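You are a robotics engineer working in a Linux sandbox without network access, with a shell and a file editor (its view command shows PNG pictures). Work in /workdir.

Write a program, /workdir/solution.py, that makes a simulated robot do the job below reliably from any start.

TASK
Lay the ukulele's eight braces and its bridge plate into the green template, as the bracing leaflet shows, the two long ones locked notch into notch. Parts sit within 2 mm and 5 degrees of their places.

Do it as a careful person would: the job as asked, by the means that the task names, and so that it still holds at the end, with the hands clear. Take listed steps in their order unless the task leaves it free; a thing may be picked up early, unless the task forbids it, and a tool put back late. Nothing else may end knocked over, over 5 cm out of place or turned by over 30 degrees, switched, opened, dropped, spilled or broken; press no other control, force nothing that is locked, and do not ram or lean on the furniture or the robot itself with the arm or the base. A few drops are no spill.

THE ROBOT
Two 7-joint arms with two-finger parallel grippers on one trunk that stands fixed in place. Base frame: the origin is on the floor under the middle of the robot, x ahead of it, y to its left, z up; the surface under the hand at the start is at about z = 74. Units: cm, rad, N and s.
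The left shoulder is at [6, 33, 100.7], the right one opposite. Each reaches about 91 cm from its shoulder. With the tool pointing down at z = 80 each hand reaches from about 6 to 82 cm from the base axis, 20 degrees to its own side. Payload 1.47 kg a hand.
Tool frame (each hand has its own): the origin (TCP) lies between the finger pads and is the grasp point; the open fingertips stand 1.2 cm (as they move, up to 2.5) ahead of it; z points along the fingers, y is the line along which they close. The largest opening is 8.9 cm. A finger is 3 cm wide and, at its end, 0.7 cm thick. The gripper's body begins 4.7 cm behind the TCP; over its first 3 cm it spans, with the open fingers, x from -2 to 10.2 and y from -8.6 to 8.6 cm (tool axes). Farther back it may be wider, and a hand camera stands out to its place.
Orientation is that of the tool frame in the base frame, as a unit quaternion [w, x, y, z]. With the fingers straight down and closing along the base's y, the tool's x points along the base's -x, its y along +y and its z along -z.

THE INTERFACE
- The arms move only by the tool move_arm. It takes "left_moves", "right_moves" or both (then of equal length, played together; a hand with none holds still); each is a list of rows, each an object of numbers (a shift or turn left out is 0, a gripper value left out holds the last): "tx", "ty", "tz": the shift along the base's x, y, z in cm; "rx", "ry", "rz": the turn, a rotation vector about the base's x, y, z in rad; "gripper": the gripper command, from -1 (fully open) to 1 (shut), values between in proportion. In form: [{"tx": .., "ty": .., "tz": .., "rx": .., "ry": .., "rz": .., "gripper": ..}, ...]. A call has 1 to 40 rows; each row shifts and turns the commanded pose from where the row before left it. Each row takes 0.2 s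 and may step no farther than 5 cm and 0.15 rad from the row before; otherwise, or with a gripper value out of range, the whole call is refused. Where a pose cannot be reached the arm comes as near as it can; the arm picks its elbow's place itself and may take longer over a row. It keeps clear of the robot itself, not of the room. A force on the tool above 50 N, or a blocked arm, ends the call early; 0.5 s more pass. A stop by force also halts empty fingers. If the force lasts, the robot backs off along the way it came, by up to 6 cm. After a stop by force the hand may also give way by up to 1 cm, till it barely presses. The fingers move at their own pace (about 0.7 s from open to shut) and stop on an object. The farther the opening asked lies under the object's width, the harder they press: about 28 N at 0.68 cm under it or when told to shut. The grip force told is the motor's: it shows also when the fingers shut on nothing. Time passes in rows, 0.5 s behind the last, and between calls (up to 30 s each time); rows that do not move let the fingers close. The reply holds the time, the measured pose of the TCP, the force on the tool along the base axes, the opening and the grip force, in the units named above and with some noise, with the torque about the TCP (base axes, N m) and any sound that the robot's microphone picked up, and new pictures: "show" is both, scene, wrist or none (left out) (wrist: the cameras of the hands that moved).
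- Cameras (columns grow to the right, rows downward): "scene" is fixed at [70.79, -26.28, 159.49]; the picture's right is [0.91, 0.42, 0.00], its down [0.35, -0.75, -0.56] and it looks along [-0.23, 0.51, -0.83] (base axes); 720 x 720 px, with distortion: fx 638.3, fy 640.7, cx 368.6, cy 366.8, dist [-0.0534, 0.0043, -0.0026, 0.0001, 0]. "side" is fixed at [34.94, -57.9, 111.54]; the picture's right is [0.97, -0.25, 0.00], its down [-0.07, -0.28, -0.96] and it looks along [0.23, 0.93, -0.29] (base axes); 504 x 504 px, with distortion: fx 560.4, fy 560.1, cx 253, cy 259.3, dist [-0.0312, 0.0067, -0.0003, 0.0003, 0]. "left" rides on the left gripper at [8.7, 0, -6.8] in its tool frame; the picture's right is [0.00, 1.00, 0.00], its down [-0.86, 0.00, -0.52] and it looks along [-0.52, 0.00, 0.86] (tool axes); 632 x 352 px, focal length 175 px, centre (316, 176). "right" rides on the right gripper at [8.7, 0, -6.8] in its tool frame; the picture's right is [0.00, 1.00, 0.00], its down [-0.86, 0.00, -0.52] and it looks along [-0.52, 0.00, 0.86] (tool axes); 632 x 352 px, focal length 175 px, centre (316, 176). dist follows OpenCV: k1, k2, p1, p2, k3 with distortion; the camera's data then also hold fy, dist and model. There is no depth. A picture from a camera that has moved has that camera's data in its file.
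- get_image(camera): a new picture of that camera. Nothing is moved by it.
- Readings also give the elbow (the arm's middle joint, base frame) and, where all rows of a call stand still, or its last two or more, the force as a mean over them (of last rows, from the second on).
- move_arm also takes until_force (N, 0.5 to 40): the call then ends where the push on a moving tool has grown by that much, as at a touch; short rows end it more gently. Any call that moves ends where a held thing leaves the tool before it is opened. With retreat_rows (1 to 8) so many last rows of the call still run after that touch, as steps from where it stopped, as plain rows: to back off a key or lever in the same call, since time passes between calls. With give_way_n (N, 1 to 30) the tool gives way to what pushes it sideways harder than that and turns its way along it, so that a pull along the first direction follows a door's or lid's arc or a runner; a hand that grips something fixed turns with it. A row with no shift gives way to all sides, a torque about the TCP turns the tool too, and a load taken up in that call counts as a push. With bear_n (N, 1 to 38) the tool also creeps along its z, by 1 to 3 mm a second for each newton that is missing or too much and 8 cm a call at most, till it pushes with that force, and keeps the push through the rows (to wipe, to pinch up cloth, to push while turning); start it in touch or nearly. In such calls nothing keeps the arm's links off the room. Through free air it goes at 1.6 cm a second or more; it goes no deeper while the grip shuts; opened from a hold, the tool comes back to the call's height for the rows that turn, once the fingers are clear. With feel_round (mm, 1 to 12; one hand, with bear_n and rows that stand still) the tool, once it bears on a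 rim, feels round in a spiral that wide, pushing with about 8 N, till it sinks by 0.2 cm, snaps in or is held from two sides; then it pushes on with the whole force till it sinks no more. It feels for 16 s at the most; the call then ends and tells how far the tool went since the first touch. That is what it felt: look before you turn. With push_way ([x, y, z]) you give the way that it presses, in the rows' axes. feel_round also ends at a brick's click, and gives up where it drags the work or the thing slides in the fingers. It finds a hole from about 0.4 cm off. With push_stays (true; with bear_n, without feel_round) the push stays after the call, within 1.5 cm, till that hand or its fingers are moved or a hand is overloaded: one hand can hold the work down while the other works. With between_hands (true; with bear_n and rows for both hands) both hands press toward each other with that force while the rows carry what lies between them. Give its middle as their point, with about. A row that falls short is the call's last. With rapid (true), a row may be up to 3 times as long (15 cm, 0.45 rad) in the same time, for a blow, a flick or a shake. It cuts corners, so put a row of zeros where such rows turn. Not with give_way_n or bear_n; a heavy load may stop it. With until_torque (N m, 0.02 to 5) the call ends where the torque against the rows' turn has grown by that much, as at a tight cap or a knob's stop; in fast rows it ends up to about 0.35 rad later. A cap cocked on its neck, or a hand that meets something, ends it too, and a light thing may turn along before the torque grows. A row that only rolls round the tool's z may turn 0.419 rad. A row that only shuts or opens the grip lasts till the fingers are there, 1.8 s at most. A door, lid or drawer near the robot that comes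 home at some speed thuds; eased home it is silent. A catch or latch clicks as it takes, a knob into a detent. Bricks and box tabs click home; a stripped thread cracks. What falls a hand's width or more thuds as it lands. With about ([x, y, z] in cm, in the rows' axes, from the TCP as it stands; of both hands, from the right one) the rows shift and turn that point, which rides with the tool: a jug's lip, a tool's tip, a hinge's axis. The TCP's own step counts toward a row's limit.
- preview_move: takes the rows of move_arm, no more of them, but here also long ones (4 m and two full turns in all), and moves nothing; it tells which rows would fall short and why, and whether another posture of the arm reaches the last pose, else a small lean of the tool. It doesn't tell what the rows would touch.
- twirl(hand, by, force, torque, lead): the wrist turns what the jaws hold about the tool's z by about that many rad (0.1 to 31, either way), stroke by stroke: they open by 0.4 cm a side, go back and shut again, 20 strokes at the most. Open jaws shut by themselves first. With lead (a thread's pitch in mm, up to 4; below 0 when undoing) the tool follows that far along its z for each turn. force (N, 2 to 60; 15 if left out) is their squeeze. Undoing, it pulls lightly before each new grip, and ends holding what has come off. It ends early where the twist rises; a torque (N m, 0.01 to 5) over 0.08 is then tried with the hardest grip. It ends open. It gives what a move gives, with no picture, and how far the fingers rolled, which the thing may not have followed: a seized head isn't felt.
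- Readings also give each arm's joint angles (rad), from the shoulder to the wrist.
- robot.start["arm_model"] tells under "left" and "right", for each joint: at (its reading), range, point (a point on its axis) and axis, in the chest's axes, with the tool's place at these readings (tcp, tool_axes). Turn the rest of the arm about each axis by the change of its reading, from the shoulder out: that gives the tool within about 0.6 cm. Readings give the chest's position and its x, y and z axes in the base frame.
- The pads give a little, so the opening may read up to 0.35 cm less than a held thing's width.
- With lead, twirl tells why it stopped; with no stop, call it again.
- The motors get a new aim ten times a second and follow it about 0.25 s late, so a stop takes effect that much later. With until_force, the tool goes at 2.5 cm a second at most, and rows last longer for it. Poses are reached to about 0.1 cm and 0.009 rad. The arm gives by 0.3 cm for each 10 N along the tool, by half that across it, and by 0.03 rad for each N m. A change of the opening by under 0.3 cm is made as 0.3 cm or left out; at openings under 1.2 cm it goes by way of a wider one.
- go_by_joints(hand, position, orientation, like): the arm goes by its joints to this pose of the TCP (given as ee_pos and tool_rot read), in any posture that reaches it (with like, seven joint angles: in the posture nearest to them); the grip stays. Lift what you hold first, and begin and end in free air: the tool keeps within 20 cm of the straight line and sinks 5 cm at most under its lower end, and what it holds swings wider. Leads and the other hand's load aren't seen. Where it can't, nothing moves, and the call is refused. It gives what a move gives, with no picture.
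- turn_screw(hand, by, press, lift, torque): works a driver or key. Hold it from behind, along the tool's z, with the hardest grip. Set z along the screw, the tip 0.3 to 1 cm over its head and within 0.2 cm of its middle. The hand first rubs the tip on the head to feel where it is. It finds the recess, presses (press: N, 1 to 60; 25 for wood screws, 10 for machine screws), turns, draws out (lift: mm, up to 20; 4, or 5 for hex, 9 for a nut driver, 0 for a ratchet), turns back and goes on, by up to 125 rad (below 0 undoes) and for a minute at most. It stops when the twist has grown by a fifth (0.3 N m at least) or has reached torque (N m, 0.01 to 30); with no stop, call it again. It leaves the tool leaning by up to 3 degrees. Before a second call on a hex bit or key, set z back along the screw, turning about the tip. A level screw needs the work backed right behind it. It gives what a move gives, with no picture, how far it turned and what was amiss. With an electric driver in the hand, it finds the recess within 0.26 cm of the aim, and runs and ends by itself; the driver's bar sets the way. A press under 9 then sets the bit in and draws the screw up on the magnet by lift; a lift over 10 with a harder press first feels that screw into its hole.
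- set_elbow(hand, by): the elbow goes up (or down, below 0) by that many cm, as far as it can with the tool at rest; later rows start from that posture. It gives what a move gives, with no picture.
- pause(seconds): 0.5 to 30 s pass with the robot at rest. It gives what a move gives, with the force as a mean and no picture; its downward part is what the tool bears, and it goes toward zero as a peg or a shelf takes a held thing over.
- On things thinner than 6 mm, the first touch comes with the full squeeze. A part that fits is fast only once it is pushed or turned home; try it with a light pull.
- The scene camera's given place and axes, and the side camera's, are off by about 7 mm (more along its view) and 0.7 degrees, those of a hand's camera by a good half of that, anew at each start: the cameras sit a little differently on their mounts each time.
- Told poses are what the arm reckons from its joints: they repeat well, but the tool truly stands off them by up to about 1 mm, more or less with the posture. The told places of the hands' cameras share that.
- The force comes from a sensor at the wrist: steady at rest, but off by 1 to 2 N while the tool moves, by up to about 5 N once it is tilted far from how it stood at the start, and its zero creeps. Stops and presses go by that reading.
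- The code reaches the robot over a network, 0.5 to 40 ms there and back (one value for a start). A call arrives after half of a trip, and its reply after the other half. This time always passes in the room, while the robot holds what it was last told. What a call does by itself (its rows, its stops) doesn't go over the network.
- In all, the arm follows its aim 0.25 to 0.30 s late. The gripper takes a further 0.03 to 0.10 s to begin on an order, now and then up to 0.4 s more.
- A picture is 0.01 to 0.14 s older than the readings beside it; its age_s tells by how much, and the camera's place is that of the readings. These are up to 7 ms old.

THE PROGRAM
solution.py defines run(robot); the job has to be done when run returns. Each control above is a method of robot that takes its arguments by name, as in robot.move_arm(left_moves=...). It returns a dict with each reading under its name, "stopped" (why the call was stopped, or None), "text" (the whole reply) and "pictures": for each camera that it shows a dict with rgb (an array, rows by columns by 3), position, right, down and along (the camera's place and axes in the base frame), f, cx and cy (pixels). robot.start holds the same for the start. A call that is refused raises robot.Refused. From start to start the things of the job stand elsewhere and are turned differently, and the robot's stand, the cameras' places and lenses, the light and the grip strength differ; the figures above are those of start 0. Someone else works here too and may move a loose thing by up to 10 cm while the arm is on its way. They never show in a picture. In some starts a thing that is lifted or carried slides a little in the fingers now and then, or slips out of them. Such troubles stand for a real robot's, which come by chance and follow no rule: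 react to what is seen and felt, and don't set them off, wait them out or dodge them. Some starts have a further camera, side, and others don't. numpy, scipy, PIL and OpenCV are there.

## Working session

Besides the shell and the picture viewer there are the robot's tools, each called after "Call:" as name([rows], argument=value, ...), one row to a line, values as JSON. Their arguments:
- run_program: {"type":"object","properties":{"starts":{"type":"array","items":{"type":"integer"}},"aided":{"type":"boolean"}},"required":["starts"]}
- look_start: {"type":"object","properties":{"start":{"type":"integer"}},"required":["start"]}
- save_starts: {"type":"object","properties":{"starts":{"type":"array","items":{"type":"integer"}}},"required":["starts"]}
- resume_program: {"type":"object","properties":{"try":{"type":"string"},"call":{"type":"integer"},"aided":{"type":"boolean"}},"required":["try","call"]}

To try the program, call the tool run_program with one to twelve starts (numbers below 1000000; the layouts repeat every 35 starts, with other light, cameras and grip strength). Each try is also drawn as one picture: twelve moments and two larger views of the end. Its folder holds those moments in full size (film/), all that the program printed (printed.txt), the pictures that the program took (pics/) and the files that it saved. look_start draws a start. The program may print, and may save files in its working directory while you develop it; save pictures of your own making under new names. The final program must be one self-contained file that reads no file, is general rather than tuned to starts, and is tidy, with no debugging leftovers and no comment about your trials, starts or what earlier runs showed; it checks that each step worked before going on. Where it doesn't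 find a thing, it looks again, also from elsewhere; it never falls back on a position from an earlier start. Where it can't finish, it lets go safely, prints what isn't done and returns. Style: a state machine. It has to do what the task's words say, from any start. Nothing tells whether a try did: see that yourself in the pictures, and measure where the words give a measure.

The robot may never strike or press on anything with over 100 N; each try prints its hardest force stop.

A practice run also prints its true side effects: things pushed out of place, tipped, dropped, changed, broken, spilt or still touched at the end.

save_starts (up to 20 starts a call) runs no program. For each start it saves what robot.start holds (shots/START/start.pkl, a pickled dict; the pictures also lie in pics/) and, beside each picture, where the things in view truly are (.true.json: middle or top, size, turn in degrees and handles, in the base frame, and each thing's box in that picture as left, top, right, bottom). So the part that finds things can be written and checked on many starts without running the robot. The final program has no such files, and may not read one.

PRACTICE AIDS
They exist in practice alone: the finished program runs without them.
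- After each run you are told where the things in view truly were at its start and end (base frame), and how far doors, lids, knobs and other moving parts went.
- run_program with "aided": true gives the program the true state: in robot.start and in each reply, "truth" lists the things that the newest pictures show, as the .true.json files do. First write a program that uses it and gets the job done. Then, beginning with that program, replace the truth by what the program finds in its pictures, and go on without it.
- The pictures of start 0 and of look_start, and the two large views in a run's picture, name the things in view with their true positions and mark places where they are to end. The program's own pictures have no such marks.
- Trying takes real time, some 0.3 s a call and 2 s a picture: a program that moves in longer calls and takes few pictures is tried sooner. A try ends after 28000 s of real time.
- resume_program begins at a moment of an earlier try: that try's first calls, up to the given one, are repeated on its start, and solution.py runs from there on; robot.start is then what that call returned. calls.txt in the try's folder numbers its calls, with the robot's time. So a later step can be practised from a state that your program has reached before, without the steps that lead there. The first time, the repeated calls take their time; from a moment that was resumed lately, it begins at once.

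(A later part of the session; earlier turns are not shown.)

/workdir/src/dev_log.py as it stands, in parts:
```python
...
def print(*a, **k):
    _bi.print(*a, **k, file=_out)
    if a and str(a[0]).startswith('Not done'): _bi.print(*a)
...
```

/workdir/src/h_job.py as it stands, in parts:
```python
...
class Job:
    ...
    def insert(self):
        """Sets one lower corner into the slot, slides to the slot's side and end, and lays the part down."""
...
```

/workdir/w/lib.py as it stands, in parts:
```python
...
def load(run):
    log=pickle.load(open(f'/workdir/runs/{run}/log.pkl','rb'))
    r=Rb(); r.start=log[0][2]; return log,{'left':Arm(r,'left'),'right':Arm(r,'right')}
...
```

```bash
cd /workdir && sed -n 520,730p src/h_job.py; cat src/dev_log.py; cat w/calls.py w/fk.py
```

```text
        part.kind, part.frame = there.kind, there.frame
        arm.let_go(0.6)
        arm.back_off(LOOK_FROM)
        if unsure:
            return self.examine
        return self.next_slot if self.doubtful else self.find_part

    def hand_over(self):
        """Stands a toppled brace up: each hand leans by half the turn, and it goes from one to the other."""
        giver = self.arm
        along = giver.held.frame.into(np.zeros(3))[0]
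        offered, grasp, held = meeting(self.room, giver.held.kind, giver.hand, along)
        if not self.reach(pose_of(offered.then(giver.held.frame.inverse()))):
            return self.set_aside
        taker = self.arm = self.left if grasp.hand == "left" else self.right
        self.grasp = grasp = replace(grasp, p=grasp.p + giver.frame.then(giver.held.frame).origin - offered.origin)
        arrived = self.reach((grasp.backed_off(8.0), grasp.yaw, grasp.tilt), opening=grasp.opening)
        met = arrived and abs(self.descend(0.0, 0.0)) < 0.25
        if met:
            taker.set_opening(0.0)
            met = abs(taker.opening - held.kind.width + 0.1) < 0.3
        print("MET", met, taker.opening, taker.force, taker.reply["text"][:150])  # dev
        if met:
            giver.let_go(0.5)
            taker.held, self.part.notch_known = held, False
        else:
            taker.set_opening(grasp.opening)
        self.arm, busy = (giver, taker) if met else (taker, giver)
        self.arm.back_off(9.0)
        self.use(busy.hand)
        return self.set_aside

    # ---- states: laying it

    def align(self):
        """Carries the part over its slot."""
        arm, seat = self.arm, self.seat
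        self.count("lay the " + self.slot.kind.name, 8)
        way = seating(self.room, self.part, self.grasp, self.slot, self.laid.values())
        if way is None:
            return self.set_aside
        if way.axes[:, 0] @ seat.axes[:, 0] < 0:
            arm.held = arm.held.half_turned()
        over = seat.nudged([0, 0, CARRY_OVER_TEMPLATE + SLOT_DEPTH, 0, 0, 0])
        if not self.reach(pose_of(over.then(arm.held.frame.inverse())), rest=1):
            return self.set_aside
        return {PLATE: self.lay_plate, UPPER: self.lock}.get(self.slot.kind, self.insert)

    def in_slot(self):
        """Where the held part is, from its seat."""
        return self.seat.into(self.arm.frame.then(self.arm.held.frame).origin)

    def touch_down(self, x, y, roll, pitch):
        """Lowers the held part, off its seat by x and y and at that lean, till it touches."""
        arm = self.arm
        height = 0.9 + pitch * self.slot.kind.length / 2
        start = self.seat.nudged([x, y, height + 0.3, -roll, pitch, 0])
        arm.move(pose_of(start.then(arm.held.frame.inverse())), step=1.5)
        lag = self.in_slot() - self.seat.into(start.origin)
        arm.shift(-self.seat.axes @ lag * [1, 1, 0] - 0.3 * UP)
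        arm.feel(-(height + 0.3) * UP)
        self.report("A")  # dev

    def rock(self, pitch, shift, **options):
        """Brings the part to that pitch with no roll, turning it about its leading end."""
        arm = self.arm
        nose = arm.held.frame.nudged([self.slot.kind.length / 2, 0, 0, 0, 0, 0])
        now = Frame(arm.aim, attitude(arm.yaw, arm.tilt)).then(nose)
        lean = turn_of(now.axes.T @ self.seat.axes @ turn([0.0, pitch, 0.0]))
        frames = [Frame(now.origin + t * self.seat.axes @ shift, now.axes @ turn(t * lean)) for t in (1 / 3, 2 / 3, 1)]
        arm.move(*[pose_of(frame.then(nose.inverse())) for frame in frames], step=0.1, rest=2, **options)
        self.report("R")  # dev

    def settle(self, pitch, height, force):
        """Swings the part's tail to and fro, first toward the slot's middle, till it lies no higher than that."""
        arm, half = self.arm, self.slot.kind.length / 2
        way = -np.copysign(0.18, self.in_slot()[1])
        for aside in (way, way, -3 * way, -way):
            if self.in_slot()[2] > height:
                arm.held.frame = arm.held.frame.nudged([0, -aside, 0, 0, 0, aside / half])
                print("W%+.2f" % aside, end=" ")  # dev
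                self.rock(pitch, [0.0, 0.0, 0.0], **bearing(force))
        return self.in_slot()[2] <= height

    def insert(self):
        """Sets one lower corner into the slot, slides to the slot's side and end, and lays the part down."""
        arm, kind, side, (x, y, _) = self.arm, self.slot.kind, self.slot.side, self.seat.axes.T
        roll, pitch = min(0.2, 0.15 / kind.width), np.clip(0.45 / kind.length, 0.035, 0.1)
        self.touch_down(-0.6, -0.2 * side, roll * side, pitch)
        if not arm.slide(1.0 * side * y, 0.25, force=6, **bearing(3)):
            return self.withdraw
        self.report("B")  # dev
        self.rock(pitch, [0.0, -0.04 * side, 0.0], **bearing(4))
        if not arm.slide((1.3 if kind is FINGER else 1.5) * x, 0.65, force=6, **bearing(3)):
            return self.withdraw
        self.report("D")  # dev
        self.rock(0.0, [-0.04, 0.0, 0.0], **bearing(7))
        return self.release if self.settle(0.0, 0.2, 5) else self.withdraw

    def lock(self):
        """Finds the slot's end with the brace's tip, high over the lower one, and swings it down into the notch."""
        arm, (x, y, _) = self.arm, self.seat.axes.T
        self.touch_down(-0.6, -0.2, 0.2, 0.165)
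        arm.shift(-0.15 * UP)
        if not arm.slide(1.1 * y, 0.3):
            return self.withdraw
        self.report("B")  # dev
        self.rock(0.165, [0.0, -0.04, -0.12])
        if not arm.slide(1.5 * x, 0.65, force=3):
            return self.withdraw
        self.report("D")  # dev
        self.rock(0.08, [0.04, 0.0, 0.0])
        self.rock(0.035, [0.0, 0.0, 0.0], **bearing(3))
        if not self.settle(0.035, 0.48, 3):      # notch into notch
            return self.withdraw
        self.rock(0.0, [0.0, 0.0, 0.0], **bearing(3))
        self.rock(0.0, [-0.04, 0.0, 0.0], **bearing(7))
        return self.release if self.settle(0.0, 0.2, 5) else self.withdraw

    def lay_plate(self):
        """Lets the plate tip into its slot from behind, and pushes it home with one finger."""
        arm, short = self.arm, 0.55
        self.touch_down(0.0, -short, 0.0, 0.0)
        tips, arm.held = arm.p[2] - tip_ahead(arm.opening) - self.template.origin[2], None
        skimming = at(arm.aim, arm.p[2] + 0.1 - np.clip(tips, 0.0, 0.1))
        arm.move((skimming,), opening=PLATE.width + 2 * RELEASE_GAP, rest=3)
        arm.feel((RELEASE_GAP + short + 0.3) * self.seat.axes[:, 1], force=4, step=0.1)
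        return self.release

    def withdraw(self):
        """The part has not gone in: lifts it out to take it afresh."""
        self.arm.resync()
        self.arm.shift(2.5 * UP, step=0.3)
        self.doubt_near(Part(self.slot.kind, self.seat))
        return self.set_aside

    def release(self):
        if self.arm.held:
            self.arm.let_go(RELEASE_GAP)
        self.arm.shift(LOOK_FROM * UP, step=2.0)
        self.loose.remove(self.part)
        return self.press

    def press(self, suspect=False):
        """Feels whether the part's top is at its height. If not, or if it is suspect, it is to be laid afresh."""
        arm, kind, seat = self.use("left"), self.slot.kind, self.seat
        along = {LOWER: 1.5, UPPER: NOTCH_AT}.get(kind, 0.0)
        spot = seat.out(np.array([along, -0.3 * (kind is PLATE), kind.height + tip_ahead(0.0)]))
        touch = min((Grasp("left", spot, seat.yaw + flip, (0.0, 0.0), 0.0) for flip in (0.0, np.pi)),
                    key=lambda one: abs(wound("left", spot, one.yaw) - arm.yaw) + 9 * (not one.reachable()))
        self.reach((spot + 2.2 * UP, touch.yaw, touch.tilt), opening=0.0, rest=2)
        if arm.move((spot + 0.7 * UP,), step=0.5, until_force=5):
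            arm.feel(-1.3 * UP, force=3)
        high = arm.p[2] - spot[2]
        print("PRESS %.2f" % high)  # dev
        arm.shift(LOOK_FROM * UP)
        if abs(high) < 0.15 and not suspect:
            self.laid[self.slot] = Part(kind, seat)
            return self.next_slot
        if kind is LOWER and SLOTS[1] in self.laid:          # the upper one has to come out first
            self.doubtful.append(self.slot)
            self.slot, high = SLOTS[1], 0.0
        self.laid.pop(self.slot, None)
        self.part = Part(self.slot.kind, self.seat.nudged([0, 0, max(high, 0.0), 0, 0, 0]), stray=True)
        self.loose.append(self.part)
        self.doubt_near(self.part)
        return self.choose_grasp if -0.15 < high < 0.6 else self.examine

    def inspect(self, suspects=()):
        """Looks whether each part lies in its slot. One that twice seems not to is laid afresh."""
        self.use("left")
        views = self.survey(INSPECTION, self.count("confirm that all parts lie in their slots", 8) % 2)
        wrong = [slot for slot in reversed(SLOTS) if not lies_so(views, self.laid[slot], self.laid.values())]
        self.slot = next((slot for slot in wrong if slot in suspects), None)
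        if self.slot:
            self.count("seat the " + self.slot.kind.name, 2)
            return partial(self.press, suspect=True)
        return partial(self.inspect, wrong) if wrong else None

    def report(self, tag):  # dev
        print(tag, *["%.2f" % v for v in self.in_slot()], "F%.0f,%.0f,%.0f" % tuple(self.seat.axes.T @ self.arm.force), end=" | ")  # dev

    def finish(self):
        """Puts down what is still held, and takes the hands out of the way."""
        arm = self.arm
        if arm.held:
            width, arm.held = arm.held.kind.width, None
            arm.feel((self.room.table - arm.p[2]) * UP, force=4, step=0.3)
            arm.set_opening(width + 1.0)
            arm.back_off(LOOK_FROM)
        if self.room:
            self.reach(self.parking_pose(arm))


def run(robot):
    job = Job(robot)
    state = job.get_ready
    while state:
        try:
            state = state()
        except Slipped:
            state = job.dropped
        except (GiveUp, robot.Refused, ValueError, cv2.error) as reason:
            print(f"Not done: {reason}.", *(f"Not laid: {slot.kind.name}." for slot in SLOTS if slot not in job.laid))
            state = None
    job.finish()


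# ---- development only
import pickle as _pk, time as _time, io as _io, builtins as _bi
_out = _io.StringIO()
def print(*a, **k):
    _bi.print(*a, **k, file=_out)
    if a and str(a[0]).startswith('Not done'): _bi.print(*a)
_FIX = [LOWER, UPPER, NECK, TRANSVERSE, PLATE, LONG_TONE, SHORT_TONE, FINGER, REST] + list(SLOTS)
_FIX += [postures(k)[min(1, len(postures(k)) - 1)] for k in _FIX[:8]] + [postures(k)[-1] for k in _FIX[:8]]
def _dump(job):
    class P(_pk.Pickler):
        def persistent_id(s, o):
            if o is job.robot: return 'robot'
            if isinstance(o, dict) and 'pictures' in o: return 'reply'
            if isinstance(o, (Kind, Slot)): return next(i for i, f in enumerate(_FIX) if f is o)
            if isinstance(o, type) and o.__name__ in globals() and o.__module__ == __name__: return 'c' + o.__name__
    b = _io.BytesIO(); P(b).dump(job.__dict__); return b.getvalue()
def _undump(data, robot):
    class U(_pk.Unpickler):
        def persistent_load(s, i):
            return robot if i == 'robot' else robot.start if i == 'reply' else _FIX[i] if isinstance(i, int) else globals()[i[1:]]
    return U(_io.BytesIO(data)).load()
class _Proxy:
    def __init__(s, r):
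        s.r = r; s.start = r.start; s.Refused = r.Refused; s.log = [('start', {}, dict(r.start), '')]; s.tag = ''; s.job = None; s.snap = {}; s.states = []
    def __getattr__(s, n):
        f = getattr(s.r, n)
        def g(**k):
            t0 = _time.time()
            try:
                o = f(**k); o['real'] = _time.time() - t0
            except s.Refused as e:
                print('REFUSED', s.tag, n, str(e)[:150]); raise
            s.log.append((n, k, dict(o), s.tag)); s.snap[len(s.log) - 1] = _snap(s.job)
            if o.get('stopped') and (('until_force' not in k and 'bear_n' not in k) or 'left the tool' in o['stopped']): print('STOP', len(s.log) - 1, s.tag, o['stopped'][:110])
            return o
        return g
def _fr(f): return None if f is None else (f.origin.copy(), f.axes.copy())
def _pt(p): return None if p is None else (p.kind.name + (' inverted' if p.kind.inverted else ' lying' * bool(p.kind.toppled)), _fr(p.frame))
def _snap(j):
    return dict(cam={a.hand: (a.camera_error, a.white_balance) for a in (j.left, j.right)}, template=_fr(j.template),
                room=j.room and (j.room.wall, _fr(j.room.leaflet)), part=_pt(j.part), held=_pt(j.arm.held),
                seat=_fr(j.seat if j.slot else None), rest=_pt(j.rest), slot=SLOTS.index(j.slot) if j.slot else None,
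                loose=[_pt(p) for p in j.loose], laid={SLOTS.index(k): _pt(p) for k, p in j.laid.items()})
_RESUME = None
_init = Job.__init__
def _init2(self, robot):
    robot.job = self; _init(self, robot)
    if _RESUME:
        import base64
        name, data = _RESUME; d = _undump(base64.b64decode(data), robot); self.__dict__.update(d)
        self.left.read(robot.start); self.right.read(robot.start); self.get_ready = getattr(self, name)
Job.__init__ = _init2
def _cmp(what, job, frame):
    k = job.part.kind; c = frame.out(UP * k.height / 2); T = [t for t in job.arm.reply.get('truth', []) if t['name'] == k.name]
    if T:
        t = min(T, key=lambda t: np.linalg.norm(c - t['centre']))
        print(what, k.name[:8], *['%.1f' % v for v in (t['centre'] - c) @ frame.axes], 'yaw%.0f' % np.degrees(wrap(rad(t['yaw']) - frame.yaw, np.pi / 2)), 'tilt', t['tilt'], end='; ' if what == 'SEEN' else '\n')
_QUIET = 'get_ready locate_template take_stock measure_room measure_template measure_right_camera next_slot find_part find_notch choose_grasp approach take align insert lock lay_plate release press inspect finish'.split()
def _tagged(name, f):
    def g(self, *a, **kw):
        self.robot.tag = name
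        self.robot.states.append((len(self.robot.log) - 1, name, _dump(self)))
        if name not in _QUIET: print('\n>', len(self.robot.log) - 1, name, self.part and self.part.kind.name[:10], end=' ')
        r = f(self, *a, **kw)
        if name == 'align' and r != self.set_aside and 0: _cmp('HELD', self, self.arm.frame.then(self.arm.held.frame))
        if name == 'approach' and r in (self.take, self.drag, self.push): _cmp('SEEN', self, self.part.frame)
        if name == 'examine':
            for t in self.arm.reply.get('truth', []):
                if t['name'] == self.slot.kind.name: print('TRUE', t['centre'], t['yaw'], t['tilt'], end=' ')
            for q in self.loose:
                if by_outline(q.kind) is by_outline(self.slot.kind): print('FOUND', 'stray' * q.stray, 'inverted' if q.kind.inverted else 'lying' * bool(q.kind.toppled), q.middle.round(1), round(np.degrees(q.frame.yaw)), round(np.degrees(np.arccos(min(1, q.frame.axes[2, 2])))), round(q.certainty(1), 2), end=' ')
            print()
        return r
    return g
for _n in _QUIET + 'search examine missed push drag dropped set_aside hand_over withdraw'.split():
    setattr(Job, _n, _tagged(_n, getattr(Job, _n)))
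_run = run
def run(robot):
    p = _Proxy(robot)
    try:
        _run(p)
    finally:
        open('dev.txt', 'w').write(_out.getvalue())
        _pk.dump(p.log, open('log.pkl', 'wb')); _pk.dump(p.snap, open('snap.pkl', 'wb')); _pk.dump(p.states, open('states.pkl', 'wb'))
import pickle,sys,numpy as np
log=pickle.load(open(f'/workdir/runs/{sys.argv[1]}/log.pkl','rb'))
for i in range(int(sys.argv[2]),min(len(log),int(sys.argv[3])+1)):
    n,k,o,t=log[i]; h='right' if ('right_moves' in k or k.get('hand')=='right') else 'left'
    rows=k.get(h+'_moves',[]); d=[round(sum(r.get(a,0) for r in rows),2) for a in('tx','ty','tz')]
    print(i,t,n[:2],h[0],o['time'],d,o[h+'_ee_pos'],'o',o[h+'_opening'],'f',o[h+'_ft_force'],*( [np.round(o[h+'_joint angles'],2).tolist()] if len(sys.argv)>4 else []),(o.get('stopped') or '')[24:70])
def fk(model,q,chest):
    R=np.eye(3); t=np.zeros(3); pts=[]; axs=[]
    for j,qq in zip(model['joints'],q):
        p=R@np.array(j['point'])+t; a=R@np.array(j['axis']); pts.append(p+chest); axs.append(a)
        M=turn(a*(qq-j['at'])); R=M@R; t=M@(t-p)+p
    return np.array(pts),np.array(axs),R@np.array(model['tcp'])+t+chest
```

```bash
cd /workdir && python3 w/calls.py runs/046_start145 40 52 x 2>&1 | cut -c1-400; ls runs/046_start145; sed -n 40,52p runs/046_start145/calls.txt | cut -c1-300
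```

```text
Traceback (most recent call last):
  File "/workdir/w/calls.py", line 2, in <module>
    log=pickle.load(open(f'/workdir/runs/{sys.argv[1]}/log.pkl','rb'))
                    ~~~~^^^^^^^^^^^^^^^^^^^^^^^^^^^^^^^^^^^^^^^^^^^^^
FileNotFoundError: [Errno 2] No such file or directory: '/workdir/runs/runs/046_start145/log.pkl'
calls.txt
dev.txt
film
film.png
log.pkl
pics
printed.txt
snap.pkl
solution.py
states.pkl
40 97.2 s move_arm
41 98.3 s move_arm
42 99.9 s move_arm
43 101.2 s move_arm
44 102.2 s move_arm
45 110.9 s move_arm
46 115.7 s move_arm
47 116.5 s move_arm
48 118.3 s go_by_joints
49 119.8 s move_arm
50 121.0 s move_arm
51 123.2 s move_arm
52 124.4 s move_arm
```

```bash
cd /workdir && python3 w/calls.py 046_start145 38 54 x 2>&1 | cut -c1-400; cat runs/046_start145/printed.txt | head -30; cat src/g_plan.py
```

```text
38 approach mo l 92.3 [0.0, 0.0, 4.05] [66.08, 47.24, 82.68] o 0.0 f [-0.3, -0.1, 0.0] [0.43, 0.66, -0.56, 1.83, -0.75, 0.64, 1.91] 
39 approach go l 93.3 [0, 0, 0] [66.09, 47.24, 82.6] o 0.0 f [-0.2, -0.6, -0.3] [0.56, 0.72, -0.72, 1.84, -0.58, 0.59, 1.81] 
40 approach mo l 97.2 [7.66, 10.67, -1.41] [73.8, 57.86, 81.3] o 1.8 f [0.1, -0.3, 0.1] [-0.12, 0.98, -0.4, 1.11, 0.4, 0.95, 2.43] 
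41 take mo l 98.3 [0.5, -0.07, -2.07] [74.22, 57.82, 79.18] o 1.8 f [-0.4, -0.3, -0.2] [-0.13, 1.03, -0.39, 1.08, 0.4, 0.93, 2.44] 
42 take mo l 99.9 [0.37, 0.15, -2.37] [74.64, 57.97, 76.82] o 1.8 f [-0.2, 0.1, 0.1] [-0.14, 1.09, -0.38, 1.04, 0.41, 0.91, 2.44] 
43 take mo l 101.2 [0, 0, 0] [74.64, 57.97, 76.84] o 0.71 f [0.1, 0.2, 0.7] [-0.14, 1.09, -0.38, 1.04, 0.41, 0.91, 2.44] 
44 take mo l 102.2 [0.0, 0.0, 2.0] [74.61, 57.99, 78.86] o 0.71 f [-0.3, -0.1, 0.0] [-0.13, 1.06, -0.39, 1.04, 0.41, 0.94, 2.44] 
45 set_aside mo l 110.9 [-28.9, -17.99, 9.27] [45.72, 39.94, 88.12] o 0.68 f [-0.2, -0.2, -0.6] [0.83, -0.3, -0.97, 2.51, -0.49, 0.73, -0.15] 
46 set_aside mo l 115.7 [0.0, 0.0, 0.0] [45.31, 40.22, 87.74] o 0.68 f [-0.1, -0.2, 0.2] [1.06, -0.41, -1.17, 2.49, -0.69, 0.84, -1.55] hand): the arm was blocked (forearm on somethi
47 set_aside mo l 116.5 [0.0, 0.0, 0.0] [45.32, 40.21, 87.74] o 0.71 f [-0.1, -0.2, 0.2] [1.06, -0.41, -1.17, 2.49, -0.69, 0.84, -1.55] 
48 set_aside go l 118.3 [0, 0, 0] [45.3, 40.23, 87.73] o 0.71 f [-0.1, -0.2, 0.1] [0.2, -0.18, -0.34, 2.53, -0.28, 0.69, -1.86] 
49 set_aside mo l 119.8 [0.46, 9.26, -8.89] [45.71, 49.51, 78.83] o 0.71 f [-0.2, 0.0, 0.2] [0.11, 0.17, -0.48, 2.5, 0.0, 0.37, -2.62] 
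50 set_aside mo l 121.0 [0.0, 0.0, -1.1] [45.77, 49.46, 77.73] o 0.71 f [-0.3, -0.5, 0.2] [0.1, 0.2, -0.45, 2.5, 0.04, 0.34, -2.64] 
51 set_aside mo l 123.2 [0.0, 0.0, -1.8] [45.76, 49.5, 76.92] o 0.71 f [-0.2, -0.2, 0.7] [0.08, 0.23, -0.44, 2.5, 0.06, 0.31, -2.66] and): the force on the tool changed by as much
52 set_aside mo l 124.4 [0, 0, 0] [45.76, 49.5, 76.92] o 1.96 f [-0.2, -0.1, 0.4] [0.08, 0.23, -0.44, 2.5, 0.06, 0.31, -2.66] 
53 set_aside mo l 125.5 [-0.39, -0.49, 4.46] [45.28, 48.99, 81.39] o 1.96 f [0.0, -0.1, -0.3] [0.13, 0.06, -0.5, 2.52, -0.1, 0.45, -2.54] 
54 approach mo l 126.2 [0.0, 0.0, 1.25] [45.34, 49.0, 82.58] o 1.96 f [-0.5, -0.1, 0.0] [0.13, 0.03, -0.5, 2.51, -0.12, 0.49, -2.52] 

# ---------------------------------------------------------------- choosing grasps

LOOK_FROM = 4.5                # how far back along its fingers the hand looks before it grasps
RELEASE_GAP = 0.35
CARRY_OVER_TEMPLATE = 2.8
HANDS_APART = 3.8              # along a brace that goes from hand to hand
HUB = {"left": (-10.0, 0.0, 0.0), "right": (-12.0, -28.0, 0.0)}      # open air, in the template frame


def block(xs, ys, zs):
    return np.array(list(product(xs, ys, zs)), float)


def finger_points(opening):
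    """The fingertips, in the tool frame."""
    tip, half = tip_ahead(opening), opening / 2
    return block(np.linspace(-1.5, 1.5, 7), (-half - 0.7, -half, half, half + 0.7), (tip, tip - 0.6))


@lru_cache(None)
def hand_points(opening):
    """The surface of the hand with its camera, in the tool frame."""
    tip, half = tip_ahead(opening), opening / 2
    across, widest = np.linspace(-1.5, 1.5, 5), 5.1 + 0.8 * half
    pieces = [finger_points(opening)]
    for y, z in ((half + 1.37, tip - 0.8), (half + 1.37, tip - 1.6), (half + 1.37, tip - 2.4), (half + 1.7, tip - 3.8),
                 ((half + 1.7 + widest) / 2, tip - 5.0), (widest, tip - 6.2), (widest, tip - 7.5)):
        pieces.append(block(across, (-y, y), (z,)))
    pieces.append(block((-2.2, 2.2), (-5.3, 0, 5.3), (-4.7, -8.0)))
    pieces.append(block((-5.7,), (-2.5, 2.5), (-7.5, -13.0)))
    pieces.append(block((7.0, 10.6), (-2.3, 2.3), (-5.0, -9.0)))
    pieces += [flat(np.array([5.6 * unit(a) for a in rad(np.arange(0, 360, 30))]), z) for z in (-13.0, -19.0, -26.0)]
    return np.vstack(pieces)


@dataclass
class Grasp:
    hand: str
    p: np.ndarray
    yaw: float
    tilt: tuple
    opening: float
    by_ends: bool = False
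    direct: bool = False       # whether the part can go from it straight into its slot, or into the other hand
    drag: np.ndarray = None    # for shut fingers: how far they move the part along the table ...
    run_up: float = 0.0        # ... and, where they push it from behind, how far they go before they meet it

    @property
    def frame(self):
        return Frame(self.p, attitude(self.yaw, self.tilt))

    @property
    def pose(self):
        return self.p, self.yaw, self.tilt

    def lookout(self, room, part):
        """A pose short of the grasp, with the camera as nearly over the part's end as there is room for."""
        ahead = self.frame.axes[:, 0] * [1, 1, 0]
        ahead /= np.linalg.norm(ahead)
        p = self.backed_off(LOOK_FROM)
        short = (self.frame.axes @ CAMERA_ON_TOOL + p) @ ahead + 0.5 - (part.points() @ ahead).max()
        for share in (1.0, 0.6, 0.3):
            there = replace(self, p=p - share * max(short, 0.0) * ahead)
            if in_reach(self.hand, *there.pose) and there.clearance(room, []) > min(1.0, self.clearance(room, [])):
                return there
        return replace(self, p=p)

    def backed_off(self, by):
        return self.p - by * self.frame.axes[:, 2]

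    def reachable(self):
        return all(in_reach(self.hand, self.backed_off(by), self.yaw, self.tilt) for by in (0.0, LOOK_FROM))

    def clearance(self, room, things):
        for other in room.shunned:
            near = np.linalg.norm(other.p - self.p) < 1.6 and abs(wrap(other.yaw - self.yaw)) < 0.8
            if near and other.hand == self.hand:
                return -9.0
        return room.clearance(self.frame.out(hand_points(round(self.opening, 1))), things)

    def carried(self, source, target):
        """The same hold on a part that has gone from one level frame to another."""
        return replace(self, p=target.out(source.into(self.p)), yaw=self.yaw + target.yaw - source.yaw)


def plumb_grasp(part, hand, flip, along, gap, aside=0.0, higher=0.0):
    """Straight down across the part, with a gap on either side."""
    opening = part.kind.width + 2 * gap
    p = part.frame.out(np.array([along, aside, part.kind.grip_height + higher])) + tip_ahead(opening) * UP
    return Grasp(hand, p, part.frame.yaw + flip * np.pi, (0.0, 0.0), opening)


def leaning_grasp(part, hand, yaw, tilt, along, gap, lowest, bite):
    """The fingers round the part at a lean, their lowest corner that high over its underside.

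    None where either side of the part comes less than the bite between them."""
    axes, points, opening = attitude(yaw, tilt), part.points(), part.kind.width + 2 * gap
    floor = part.frame.out(np.array([along, 0.0, 0.0]))[2]
    shares = np.linspace(0, 1, 6)[:, None, None]
    points = (points + shares * (part.frame.out(edges_of(part.kind)[0] * [1, 1, 0]) - points)).reshape(-1, 3)
    corner = np.array([-np.clip(4 * axes[2, 0], -1.2, 1.2), 0.0, tip_ahead(opening)])
    p = part.frame.out(np.array([along, 0.0, 0.3])) - axes @ corner
    for _ in range(3):
        p[2] = floor + lowest - (finger_points(opening) @ axes[2]).min()
        q = (points - p) @ axes
        q = q[(np.abs(q[:, 0]) < 1.6) & (q[:, 2] < tip_ahead(opening) + 0.1)]
        if len(q) < 4:
            return None
        opening = max(np.ptp(q[:, 1]), part.kind.width) + 2 * gap
        p = p + axes[:, 1] * (q[:, 1].max() + q[:, 1].min()) / 2
    p[2] = floor + lowest - (finger_points(opening) @ axes[2]).min()
    q = (points - p) @ axes
    deep = q[(np.abs(q[:, 0]) < 1.4) & (q[:, 2] < tip_ahead(opening) - min(bite, part.kind.height / 2))]
    sides = part.frame.into(deep @ axes.T + p)[:, 1]
    if len(deep) < 4 or np.ptp(sides) < 0.9 * part.kind.width:
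        return None
    return Grasp(hand, p, yaw, tilt, float(opening))


def places_along(kind):
    """Where along a part it may be held, the best first."""
    limit = 0.3 if kind is PLATE or kind.standing is FINGER else kind.length / 2 - kind.scallop + 0.3 + (kind is NECK)
    places = [s for s in np.arange(-7.0, 7.1, 0.5) if abs(s) <= limit]
    return sorted((s for s in places if not (kind.notch and abs(s - NOTCH_AT) < 1.0)), key=abs)


def seat_of(room, slot):
    return room.template.then(Frame.level((slot.u, slot.v), -SLOT_DEPTH, slot.angle))


def seating(room, part, grasp, slot, laid):
    """The level frame in which the left hand, holding the part so, can lay it into the slot."""
    seat, best = seat_of(room, slot), None
    for frame in [seat] + [seat.half_turned()] * (not part.kind.handed):
        there = grasp.carried(part.frame, frame)
        points = there.frame.out(hand_points(round(part.kind.width + 2 * RELEASE_GAP, 1)))
        twist = abs(wrap(there.yaw - heading("left", there.p) - WRIST_MIDDLE))
        if there.reachable() and all(other.distance(points).min() > 0.3 for other in laid):
            best = min(best or (np.inf, None), (twist, frame), key=lambda entry: entry[0])


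def direct_grasp(room, part, slot, things, laid):
    """A plumb grasp by the left hand that also suits the slot; for a toppled brace, one that suits the other hand."""
    if part.kind.toppled:
        along = 1.35 if part.kind.toppled is FINGER else HANDS_APART / 2
        grasps = [plumb_grasp(part, hand, flip, side * along, 0.6) for hand, flip in (("right", 1), ("left", 0))
                  for side in (1, -1)]
        return next((replace(grasp, direct=True) for grasp in grasps
                     if grasp.reachable() and grasp.clearance(room, things) > 0.35), None)
    spare = max(0.0, part.kind.height - part.kind.grip_height - 0.55)
    options = []
    for (gap, need, cost), along, flip in product(((0.6, 0.35, 0), (0.4, 0.25, 3), (0.27, 0.14, 6)),
                                                  places_along(part.kind), (0, 1)):
        for aside, higher in ((0, 0), (0, spare), (0.1, spare), (-0.1, spare)):
            options.append((cost + abs(along) + 3 * higher + 10 * abs(aside), gap, need, along, flip, aside, higher))
    for _, gap, need, along, flip, aside, higher in sorted(options):
        grasp = plumb_grasp(part, "left", flip, along, gap, aside, higher)
        if grasp.reachable() and grasp.clearance(room, things) > need and seating(room, part, grasp, slot, laid):
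            return replace(grasp, direct=True)
    return None


def end_grasp(room, part, things):
    """A short brace taken by its two ends, for which the fingers need room on one side of it only."""
    if part.kind.standing is not FINGER:
        return None
    options = []
    reaches = np.arange(0.3, 2.8, 0.3)
    for pitch, turned, reach, gap in product(range(-48, 49, 8), range(-18, 19, 6), reaches, (0.6, 0.35)):
        skew = FINGER.length / 2 * np.sin(rad(abs(turned)))
        if 0.25 + skew < reach < 2.8 - skew and (reach + skew) * np.tan(rad(abs(pitch))) < 0.29:
            cost = abs(pitch) + abs(turned) + 10 * abs(reach - 1.5) - 40 * gap
            options.append((cost, rad(pitch), rad(turned), reach, gap))
    for (_, pitch, turned, reach, gap), hand, flip in product(sorted(options), ("right", "left"), (1, -1)):
        yaw, opening = part.frame.yaw + flip * np.pi / 2 + turned, FINGER.length + 2 * gap
        axes, side = attitude(yaw, (0.0, pitch)), -1.0 if pitch > 0 else 1.0
        corner = part.frame.origin + side * reach * attitude(yaw)[:, 0]          # the fingertips' lowest
        p = corner - axes @ [side * 1.5, 0.0, tip_ahead(opening)]
        grasp = Grasp(hand, p, yaw, (0.0, pitch), opening, by_ends=True)
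        if grasp.reachable() and grasp.clearance(room, things) > 0.25:
            return grasp
    return None


def any_grasp(room, part, things, tight=False):
    """The least leaning grasp, by either hand, that will do to move the part somewhere better."""
    gap, need, bite, limit = (0.28, 0.12, 0.3, 99) if tight else (0.5, 0.3, 0.45, 30)
    leans = [(np.abs(lean) @ [1.0, 0.4, 0.7], *lean)
             for lean in product(range(-30, 31, 5), range(-48, 49, 8), range(-30, 31, 10))]
    lows = (0.0,) if part.kind is PLATE else (0.15, 0.3, 0.45)
    for _, roll, pitch, turned in sorted(lean for lean in leans if lean[0] <= limit):
        for hand, flip in product(("right", "left"), (0, 1)):
            yaw, tilt = part.frame.yaw + flip * np.pi + rad(turned), (rad(roll), rad(pitch))
            axes = attitude(yaw, tilt)
            for along in (along for along in places_along(part.kind) if along % 1 == 0):
                rough = Grasp(hand, part.frame.out(np.array([along, 0.0, 0.8])) - 2.5 * axes[:, 2], yaw, tilt, 1.2)
                if not in_reach(hand, rough.p, yaw, tilt, 1.5) or rough.clearance(room, []) < need - 0.9:
                    continue
                for lowest in lows:
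                    grasp = leaning_grasp(part, hand, yaw, tilt, along, gap, lowest, bite)
                    if grasp and grasp.reachable() and grasp.clearance(room, things) > need:
                        return grasp
    return None


def stray_grasp(room, part, things):
    """The plumb grasp with the most room for the fingers, of a part that lies on the board or on other things."""
    room, kind, options = replace(room, sunk=1.2), part.kind, []
    limit = max(kind.length / 2 - 1.5, 1.5)
    gaps = (1.2, 0.7, 0.4) if kind is PLATE else (0.7, 0.4)
    for gap, along, depth, hand, flip in product(gaps, np.linspace(-limit, limit, 9), (0.9, 0.5), SHOULDER, (0, 1)):
        higher = max(kind.top(max(abs(along) - 1.0, 0.0)) - depth, 0.0) - kind.grip_height
        grasp = plumb_grasp(part, hand, flip, along, gap, higher=higher)
        if grasp.reachable() and grasp.clearance(room, []) > 0.1:
            twist = abs(wrap(grasp.yaw - heading(hand, grasp.p) - WRIST_MIDDLE))
            cost = 0.4 * abs(along) / limit - 0.5 * depth - gap + 0.02 * twist + 0.1 * (hand == "right")
            clearance = grasp.clearance(room, things)
            options.append((cost - 2 * min(clearance, 0.4) + 2 * (clearance < 0), grasp))
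    return min(options, key=lambda option: option[0], default=(0.0, None))[1]


def touches(room, part, things):
    """Ways to press the shut fingers on the part's top, the steadiest first, and how far off its middle they bear."""
    kind, options = part.kind, []
    leans = {(roll * size, pitch * size) for roll, pitch in product((-1, 0, 1), repeat=2) for size in (10, 20, 30, 40)}
    end = max(kind.length / 2 - kind.scallop - 0.5 * (kind is not NECK), 0.0) // 0.5 * 0.5
    top = part.points()[edges_of(kind)[0][:, 2] > kind.height - 0.15]
    asides = np.arange(-0.3, 0.31, 0.3) if kind.width < 1 else np.arange(-0.9, 0.91, 0.3)
    for (roll, pitch), turned, along, aside in product(sorted(leans), range(0, 360, 30), {0.0, -end, end}, asides):
        yaw, tilt = part.frame.yaw + rad(turned), (rad(roll), rad(pitch))
        axes = attitude(yaw, tilt)
        face = part.frame.out(np.array([along, aside, kind.height]))
        tips = finger_points(0.0) @ axes.T + face - tip_ahead(0.0) * axes[:, 2]
        lowest = part.frame.into(tips[tips[:, 2] < tips[:, 2].min() + 0.01].mean(0))
        rises = (top - face) @ axes[:, 2] / axes[2, 2]
        q = (top - rises[:, None] * UP - face) @ axes
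        under = (np.abs(q[:, 0]) < 1.5) & (np.abs(q[:, 1]) < 0.7)
        on_edge = abs(lowest[1]) < kind.width / 2 and kind.top(lowest[0]) == kind.height
        if not under.any() and not on_edge:
            continue
        rise = kind.height - lowest[2] if on_edge else rises[under].max()
        bears = lowest if on_edge else part.frame.into(top[under & (rises > rise - 0.02)].mean(0))
        if lowest[2] + rise < 0.3:
            continue
        p = face + rise * UP - tip_ahead(0.0) * axes[:, 2]
        slope = np.degrees(np.arcsin(abs(axes[:, 2] @ part.frame.axes[:, 1])))
        risk = max(0.45 - kind.width / 2 + abs(lowest[1]), 0.0) * (slope > 5) if on_edge else 0.05 * max(slope - 20, 0)
        hands = [touch for touch in (Grasp(hand, p, yaw, tilt, 0.0) for hand in ("left", "right")) if touch.reachable()]
        clearance = hands[0].clearance(room, things) if hands else 0.0
        cost = abs(roll) + abs(pitch) + 0.3 * abs(wrap(turned, 180)) + 20 * abs(aside) + 8 * abs(along) + 150 * risk
        options += [(cost - 80 * min(clearance, 0.6), touch, bears[1]) for touch in hands if clearance > 0.15]
    return [option[1:] for option in sorted(options, key=lambda option: option[0])]


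def pushes(room, part, way, things):
    """Ways to set the shut fingers down behind a narrow brace and push it that way by its end, the surest first."""
    kind, run_up, options = part.kind, 0.8, []
    if kind.toppled or kind.width > 1.0:
        return []
    face = block(np.linspace(-1.5, 1.5, 31), np.linspace(-0.7, 0.7, 15), (tip_ahead(0.0),))
    for roll, pitch, turned in product((0, -7, 7, -10, 10, -15, 15, -25, 25), (0, -25, 25), range(0, 360, 90)):
        yaw, tilt = part.frame.yaw + rad(turned), (rad(roll), rad(pitch))
        x, y, z = (face @ attitude(yaw, tilt).T @ part.frame.axes).T
        front = (way * x).max()
        nose = y[(way * x > front - 0.05) & (z < z.min() + kind.end_height - 0.15)]
        for aside in np.arange(-1.0, 1.01, 0.1) if len(nose) else ():
            overlap = (kind.width + np.ptp(nose)) / 2 - abs(aside)
            p = part.frame.out(np.array([-way * (kind.length / 2 + run_up + front), aside - nose.mean(), -z.min()]))
            hands = [push for push in (Grasp(hand, p, yaw, tilt, 0.0, run_up=run_up) for hand in SHOULDER)
                     if overlap > 0.15 and push.reachable()]
            clearance = hands[0].clearance(room, things) if hands else 0.0
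            cost = 0.01 * (abs(roll) + abs(pitch)) - 4 * min(overlap - 0.1, clearance, 0.6) - min(overlap, 1.0)
            options += [(cost, push) for push in hands if clearance > 0.05]
    return [push for _, push in sorted(options, key=lambda option: option[0])]


def elbow_room(room, part, things):
    """How clear of all else the best of a few grasps of the part is, less something for a lean or a long reach."""
    best = -np.inf
    places = [along for along in places_along(part.kind) if along % 2 == 0]
    for (roll, pitch), flip, along in product(((0, 0), (15, 0), (-15, 0), (0, 30), (0, -30)), (0, 1), places):
        most = 0.9 - 0.02 * abs(roll) - 0.01 * abs(pitch)
        if most <= best:
            break
        yaw, tilt = part.frame.yaw + flip * np.pi, (rad(roll), rad(pitch))
        p = part.frame.out(np.array([along, 0.0, 0.5 + 0.025 * abs(pitch)])) - 2.5 * attitude(yaw, tilt)[:, 2]
        clearance = min(Grasp("left", p, yaw, tilt, part.kind.width + 1.0).clearance(room, things), most)
        if clearance > best:
            best = max(best, clearance - 1.0 * (not any(in_reach(hand, p, yaw, tilt) for hand in SHOULDER)))
    return best


def rolls_over(kind, aside, angle):
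    """Whether a part topples that is pressed so far off its middle and drawn at so many degrees to its length."""
    return abs(aside + 0.55 * kind.height * np.sin(rad(angle))) > kind.width / 2 + 0.01


def better_places(room, part, things):
    """Shifts along the table that leave more room to grasp the part, the best first, with their angles to it."""
    points = part.points()
    gap = min(room.clearance(points, things), 0.4) - 0.05
    now, shifts = elbow_room(room, part, things), []
    for angle in range(0, 360, 10):
        if rolls_over(part.kind, 0.0, angle):
            continue
        before = now
        for distance in range(1, 15 if angle % 180 else 25):
            shift = flat(distance * unit(part.frame.yaw + rad(angle)))
            if room.clearance(points + shift, things) < gap:
                break
            if distance > 4 and distance % 2:
                continue
            then = elbow_room(room, Part(part.kind, Frame(part.frame.origin + shift, part.frame.axes)), things)
            if then > now + 0.2:                 # better still where the part may fall a little short
                cost = 0.04 * distance - then - (then > 0.35) + 0.25 * max(then - before, 0.0)
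                shifts.append((cost, angle, tuple(shift)))
            before = then
    return [(angle, np.array(shift)) for _, angle, shift in sorted(shifts)]


def any_drag(room, part, things):
    """A push from behind, or else a touch on its top, that moves the part to where there is more room to grasp it."""
    shifts = better_places(room, part, things)

    def options():
        behind = lru_cache(lambda angle: pushes(room, part, np.cos(rad(angle)), things)[:150])
        yield from ((push, shift) for angle, shift in shifts if angle % 180 == 0 for push in behind(angle))
        on_top = touches(room, part, things)[:150] if shifts else []
        yield from ((touch, shift) for angle, shift in shifts[:40] for touch, aside in on_top
                    if not rolls_over(part.kind, aside, angle))

    for grasp, shift in options():
        whole = shift * (1 + grasp.run_up / np.linalg.norm(shift))
        way = (replace(grasp, p=grasp.p + share * whole) for share in np.linspace(1.0, 0.125, 8))
        need = 0.05 if grasp.run_up else 0.15
        if all(step.reachable() and step.clearance(room, things) > need for step in way):
            return replace(grasp, drag=shift)
    return None


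def meeting(room, lying, hand, along):
    """Where a toppled brace is held out to the other hand: its frame, and that hand's grasp and hold on it."""
    right, kind = hand == "right", lying.toppled
    lean, height, foot = np.pi / 4, 3.5, (-kind.height / 2, kind.width / 2)
    if lying.inverted:
        lean, height, foot = np.pi / 2, 12.0, (0.0, kind.height)
    x, _, z = room.template.origin
    offered = Frame(np.array([x - 19.0, 0.0, z + height]), about_z(0.0 if right else np.pi) @ turn([lean, 0.0, 0.0]))
    standing = offered.nudged([0.0, *foot, -2 * lean, 0.0, 0.0])
    place = np.array([along - np.sign(along) * HANDS_APART, 0.0, 0.15 + tip_ahead(kind.width)])
    tool = Frame(place, attitude(np.pi * right))
    grasp = Grasp("left" if right else "right", *pose_of(standing.then(tool)), kind.width + 1.2)
    return offered, grasp, Part(kind, tool.inverse())


def clear_route(room, arm, goal):
    """Poses by which the hand and its load get to the goal pose, clear of the room on the way."""
    points = hand_points(round(arm.opening, 1))
    if arm.held:
        points = np.vstack([points, arm.held.points()[::5]])
    start = arm.pose
    goal = (goal[0], wound(arm.hand, goal[0], goal[1]), np.array(goal[2], float))
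    lowest = min((points @ attitude(*pose[1:])[2]).min() for pose in (start, goal))
    least_height = room.template.origin[2] + CARRY_OVER_TEMPLATE + (not arm.held) - lowest
    height = max(goal[0][2], least_height)
    lift = height if in_reach(arm.hand, at(start[0], height), *start[1:]) else least_height
    start = (at(start[0], max(start[0][2], lift)), *start[1:])
    end = (at(goal[0], height), *goal[1:])
    hub = at(room.template.out(np.array(HUB[arm.hand])), height)
    routes = [[end], [(start[0], *end[1:]), end], [(end[0], *start[1:]), end],
              [(hub, *start[1:]), (hub, *end[1:]), end]]

    def clearance(route):
        least = np.inf
        for a, b in zip([start] + route, route):
            for t in np.linspace(0, 1, 2 + int(np.linalg.norm(b[0] - a[0]) / 2 + abs(b[1] - a[1]) / 0.1)):
                p, yaw, tilt = between(a, b, t)
                least = min(least, room.clearance(p + points @ attitude(yaw, tilt).T, []),
                            9 if in_reach(arm.hand, p, yaw, tilt, 0.7) else -0.2)
        return least

    enough = min(1.5, clearance([start]), room.clearance(end[0] + points @ attitude(*end[1:]).T, [])) - 0.1
    return [start] + max(routes, key=lambda route: min(clearance(route), enough)) + [goal]


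def parking_place(room, arm, slot, things, laid):
    """Where on the open table the hand can put its part down, best for a direct grasp."""
    kind, now = arm.held.kind, arm.frame.then(arm.held.frame)
    spots = [room.template.out(np.array([u, v, -TEMPLATE_OVER_TABLE]))
             for u in np.arange(-29.0, -3.0, 3.0) for v in np.arange(-35.0, 22.0, 3.0)]
    options = [(np.linalg.norm(spot - now.origin) + 6 * abs(angle), tuple(spot), angle)
               for spot in spots for angle in rad(np.arange(-180, 180, 30))
               if np.linalg.norm((spot - now.origin)[:2]) > 2.0]
    free = None
    for _, spot, angle in sorted(options):
        there = Part(kind, Frame.level(spot, room.table, now.yaw + angle))
        grasp = Grasp(arm.hand, *pose_of(there.frame.then(arm.held.frame.inverse())), arm.opening + 1.5)
        if grasp.reachable() and room.clearance(there.points(), things) > 2.5 and grasp.clearance(room, things) > 1.5:
            free = free or there
            handy = in_reach("left", there.middle + 3 * UP, np.pi, slack=-3.0)
            if handy and direct_grasp(room, there, slot, things, laid):
                return there
    return free
```

```bash
cd /workdir && cat > w/fk.py <<'E'
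import numpy as np
from scipy.spatial.transform import Rotation as Ro
def fk(model,q,chest):
    R=np.eye(3); t=np.zeros(3); pts=[]; axs=[]
    for at,point,axis,qq in zip(model['at'],model['point'],model['axis'],q):
        p=R@np.array(point)+t; a=R@np.array(axis); pts.append(p+chest); axs.append(a)
        M=Ro.from_rotvec(a*(qq-at)).as_matrix(); R=M@R; t=M@(t-p)+p
    return np.array(pts),np.array(axs),R@np.array(model['tcp'])+t+chest
E
cat > w/t40.py <<'E'
import pickle,sys,numpy as np
sys.path.insert(0,'w'); from fk import fk
log=pickle.load(open('runs/046_start145/log.pkl','rb'))
st=log[0][2]; m=st['arm_model']['left']; print(m['range'])
for i in (44,45,46,48):
    o=log[i][2]; pts,axs,tcp=fk(m,o['left_joint angles'],np.array(st['chest position']))
    print(i,pts.round(1).tolist(),tcp.round(1),o['left_elbow'])
print(log[46][2]['text'][:900])
print(len(log[45][1]['left_moves']),len(log[46][1]['left_moves']),log[46][1]['left_moves'][:2])
for t in st.get('truth',[]): print(t['name'],t.get('centre'),t.get('top'),t.get('size'))
E
python3 w/t40.py
```

```text
[[-3.05433, 3.05433], [-2.02458, 2.05949], [-3.05433, 3.05433], [-0.05236, 3.15905], [-3.05433, 3.05433], [-1.65806, 3.10669], [-3.05433, 3.05433]]
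44 [[6.0, 33.0, 100.7], [6.0, 33.0, 100.7], [31.3, 36.4, 115.1], [33.4, 38.7, 110.8], [64.3, 52.7, 101.8], [64.3, 52.7, 101.8], [72.3, 57.0, 93.5]] [74.5 57.9 78.7] [33.4, 38.71, 110.91]
45 [[6.0, 33.0, 100.7], [6.0, 33.0, 100.7], [0.1, 39.4, 128.7], [5.2, 40.2, 129.6], [35.5, 39.4, 111.9], [35.5, 39.4, 111.9], [44.0, 38.6, 103.0]] [45.8 39.9 88.2] [5.2, 40.19, 129.59]
46 [[6.0, 33.0, 100.7], [6.0, 33.0, 100.7], [0.3, 43.1, 127.6], [5.4, 43.9, 128.4], [36.1, 39.8, 111.8], [36.1, 39.8, 111.8], [44.0, 38.3, 102.5]] [45.2 40.2 87.7] [5.39, 43.89, 128.4]
48 [[6.0, 33.0, 100.7], [6.0, 33.0, 100.7], [1.0, 34.0, 129.5], [6.1, 34.8, 130.4], [35.5, 37.6, 111.5], [35.5, 37.6, 111.5], [44.0, 38.3, 102.5]] [45.3 40.2 87.8] [6.11, 34.81, 130.39]
time: 115.7
left_ee_pos: [45.31, 40.22, 87.74]
left_tool_rot: [0.073, -0.569, 0.819, 0.028]
left_ft_force: [-0.1, -0.2, 0.2]
left_ft_torque: [0.03, -0.01, 0.0]
left_opening: 0.68
left_grasp_force: 27.9
left_joint angles: [1.058, -0.408, -1.171, 2.491, -0.693, 0.84, -1.548]
left_elbow: [5.39, 43.89, 128.4]
right_ee_pos: [42.0, -41.99, 95.0]
right_tool_rot: [-0.001, 0.706, 0.708, 0.001]
right_ft_force: [-0.3, -0.3, -0.5]
right_ft_torque: [0.03, -0.04, 0.0]
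right_opening: 0.0
right_grasp_force: 22.5
right_joint angles: [-0.108, -0.314, -0.129, 2.409, -0.042, 1.045, -1.782]
right_elbow: [1.8, -33.21, 130.19]
left joints allow a turn about the tool's z of: [1.745, -4.887]
the left forearm leant on something, up to 80 N
chest position: [-0.02, -0.02, 100.69]
chest axes: [[1.0, 0.0, 0.0], [0.0, 1.0, 0.0001], [0.0, -0.0001, 1.0]]
hardest press of base, trunk or arm so far: 80 N
stops so far: 1
s
40 17 [{'tx': 0.0, 'ty': 0.0, 'tz': 0.0, 'rx': 0.01434975172643546, 'ry': 0.012296310510569508, 'rz': -0.1174109029030732}, {'tx': 0.0, 'ty': 0.0, 'tz': 0.0, 'rx': 0.014180974709891955, 'ry': 0.012424118902503271, 'rz': -0.11741795548446166}]
lower cross brace [68.6, 59.4, 74.7] None [21.0, 0.7, 1.5]
upper cross brace [62.9, 53.9, 74.7] None [21.0, 0.7, 1.5]
transverse bar [61.0, 50.7, 74.8] None [15.8, 0.9, 1.6]
neck brace [67.5, 46.4, 74.4] None [10.4, 1.4, 0.8]
long tone bar [38.3, 11.6, 74.6] None [14.0, 0.6, 1.3]
short tone bar [34.8, -6.0, 74.6] None [10.0, 0.6, 1.2]
finger brace [54.5, -2.2, 74.5] None [3.6, 0.6, 1.0]
finger brace [53.3, -8.3, 74.5] None [3.6, 0.6, 1.0]
bridge plate [72.9, -5.8, 75.0] None [2.4, 10.8, 0.4]
white plug [52.0, -18.4, 74.5] None [1.0, 1.0, 4.7]
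white plug [52.0, -22.6, 74.5] None [1.0, 1.0, 4.7]
white lead [62.0, -20.4, 74.2] None None
plate rest [72.9, -5.8, 74.4] None [5.4, 4.0, 0.8]
yellow plug [48.9, -31.9, 74.5] None [1.0, 1.0, 4.7]
yellow plug [53.1, -31.9, 74.5] None [1.0, 1.0, 4.7]
```

View /workdir/start0/pics/000_side.png

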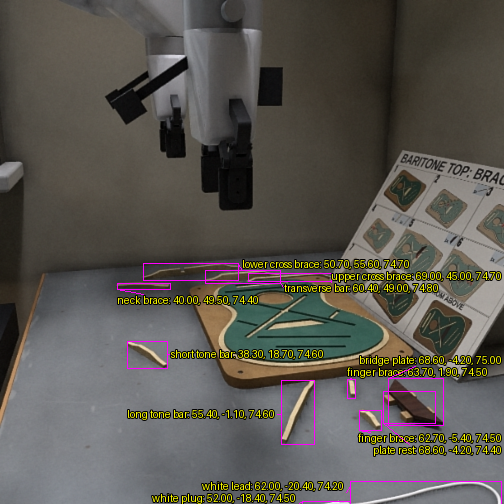

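```bash
cd /workdir && ls runs/046_start145/film runs/046_start145/pics | head -40; python3 - <<'E'
import pickle,cv2,numpy as np
log=pickle.load(open('runs/046_start145/log.pkl','rb'))
p=log[0][2]['pictures']; print(p.keys())
ims=[cv2.resize(p[k]['rgb'],(720,720)) for k in p if k in('scene','side')]
cv2.imwrite('w/v.png',np.hstack(ims)[:,:,::-1])
E
cat > w/t41.py <<'E'
import pickle,sys,glob,numpy as np
sys.path.insert(0,'w')
rows=[]
for d in sorted(glob.glob('runs/04[4-6]_*'))+sorted(glob.glob('runs/03[5-9]_*'))+sorted(glob.glob('runs/04[0-3]_*')):
    try: log=pickle.load(open(d+'/log.pkl','rb'))
    except Exception as e: continue
    for i,(n,k,o,t) in enumerate(log):
        if 'left_elbow' in o: rows.append((o['left_elbow'][1],o['left_elbow'][0],o['left_elbow'][2],o['left_joint angles'][2],o['left_joint angles'][0],d[5:],i,t,o['left_ee_pos'],'leant' in o.get('text','')))
pickle.dump(rows,open('w/elbows.pkl','wb'))
E
time python3 w/t41.py
```

```text
runs/046_start145/film:
00_0s.png
01_32s.png
02_60s.png
03_83s.png
04_111s.png
05_143s.png
06_169s.png
07_212s.png
08_268s.png
09_335s.png
10_414s.png
11_502s.png

runs/046_start145/pics:
000_left.json
000_left.png
000_right.json
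000_right.png
000_scene.json
000_scene.png
000_side.json
000_side.png
006_left.json
006_left.png
007_left.json
007_left.png
009_left.json
009_left.png
010_left.json
010_left.png
012_left.json
012_left.png
015_left.json
015_left.png
021_left.json
021_left.png
022_left.json
022_left.png
024_left.json
dict_keys(['scene', 'right', 'left', 'side'])
real	0m2.058s
user	0m1.357s
sys	0m0.491s
```

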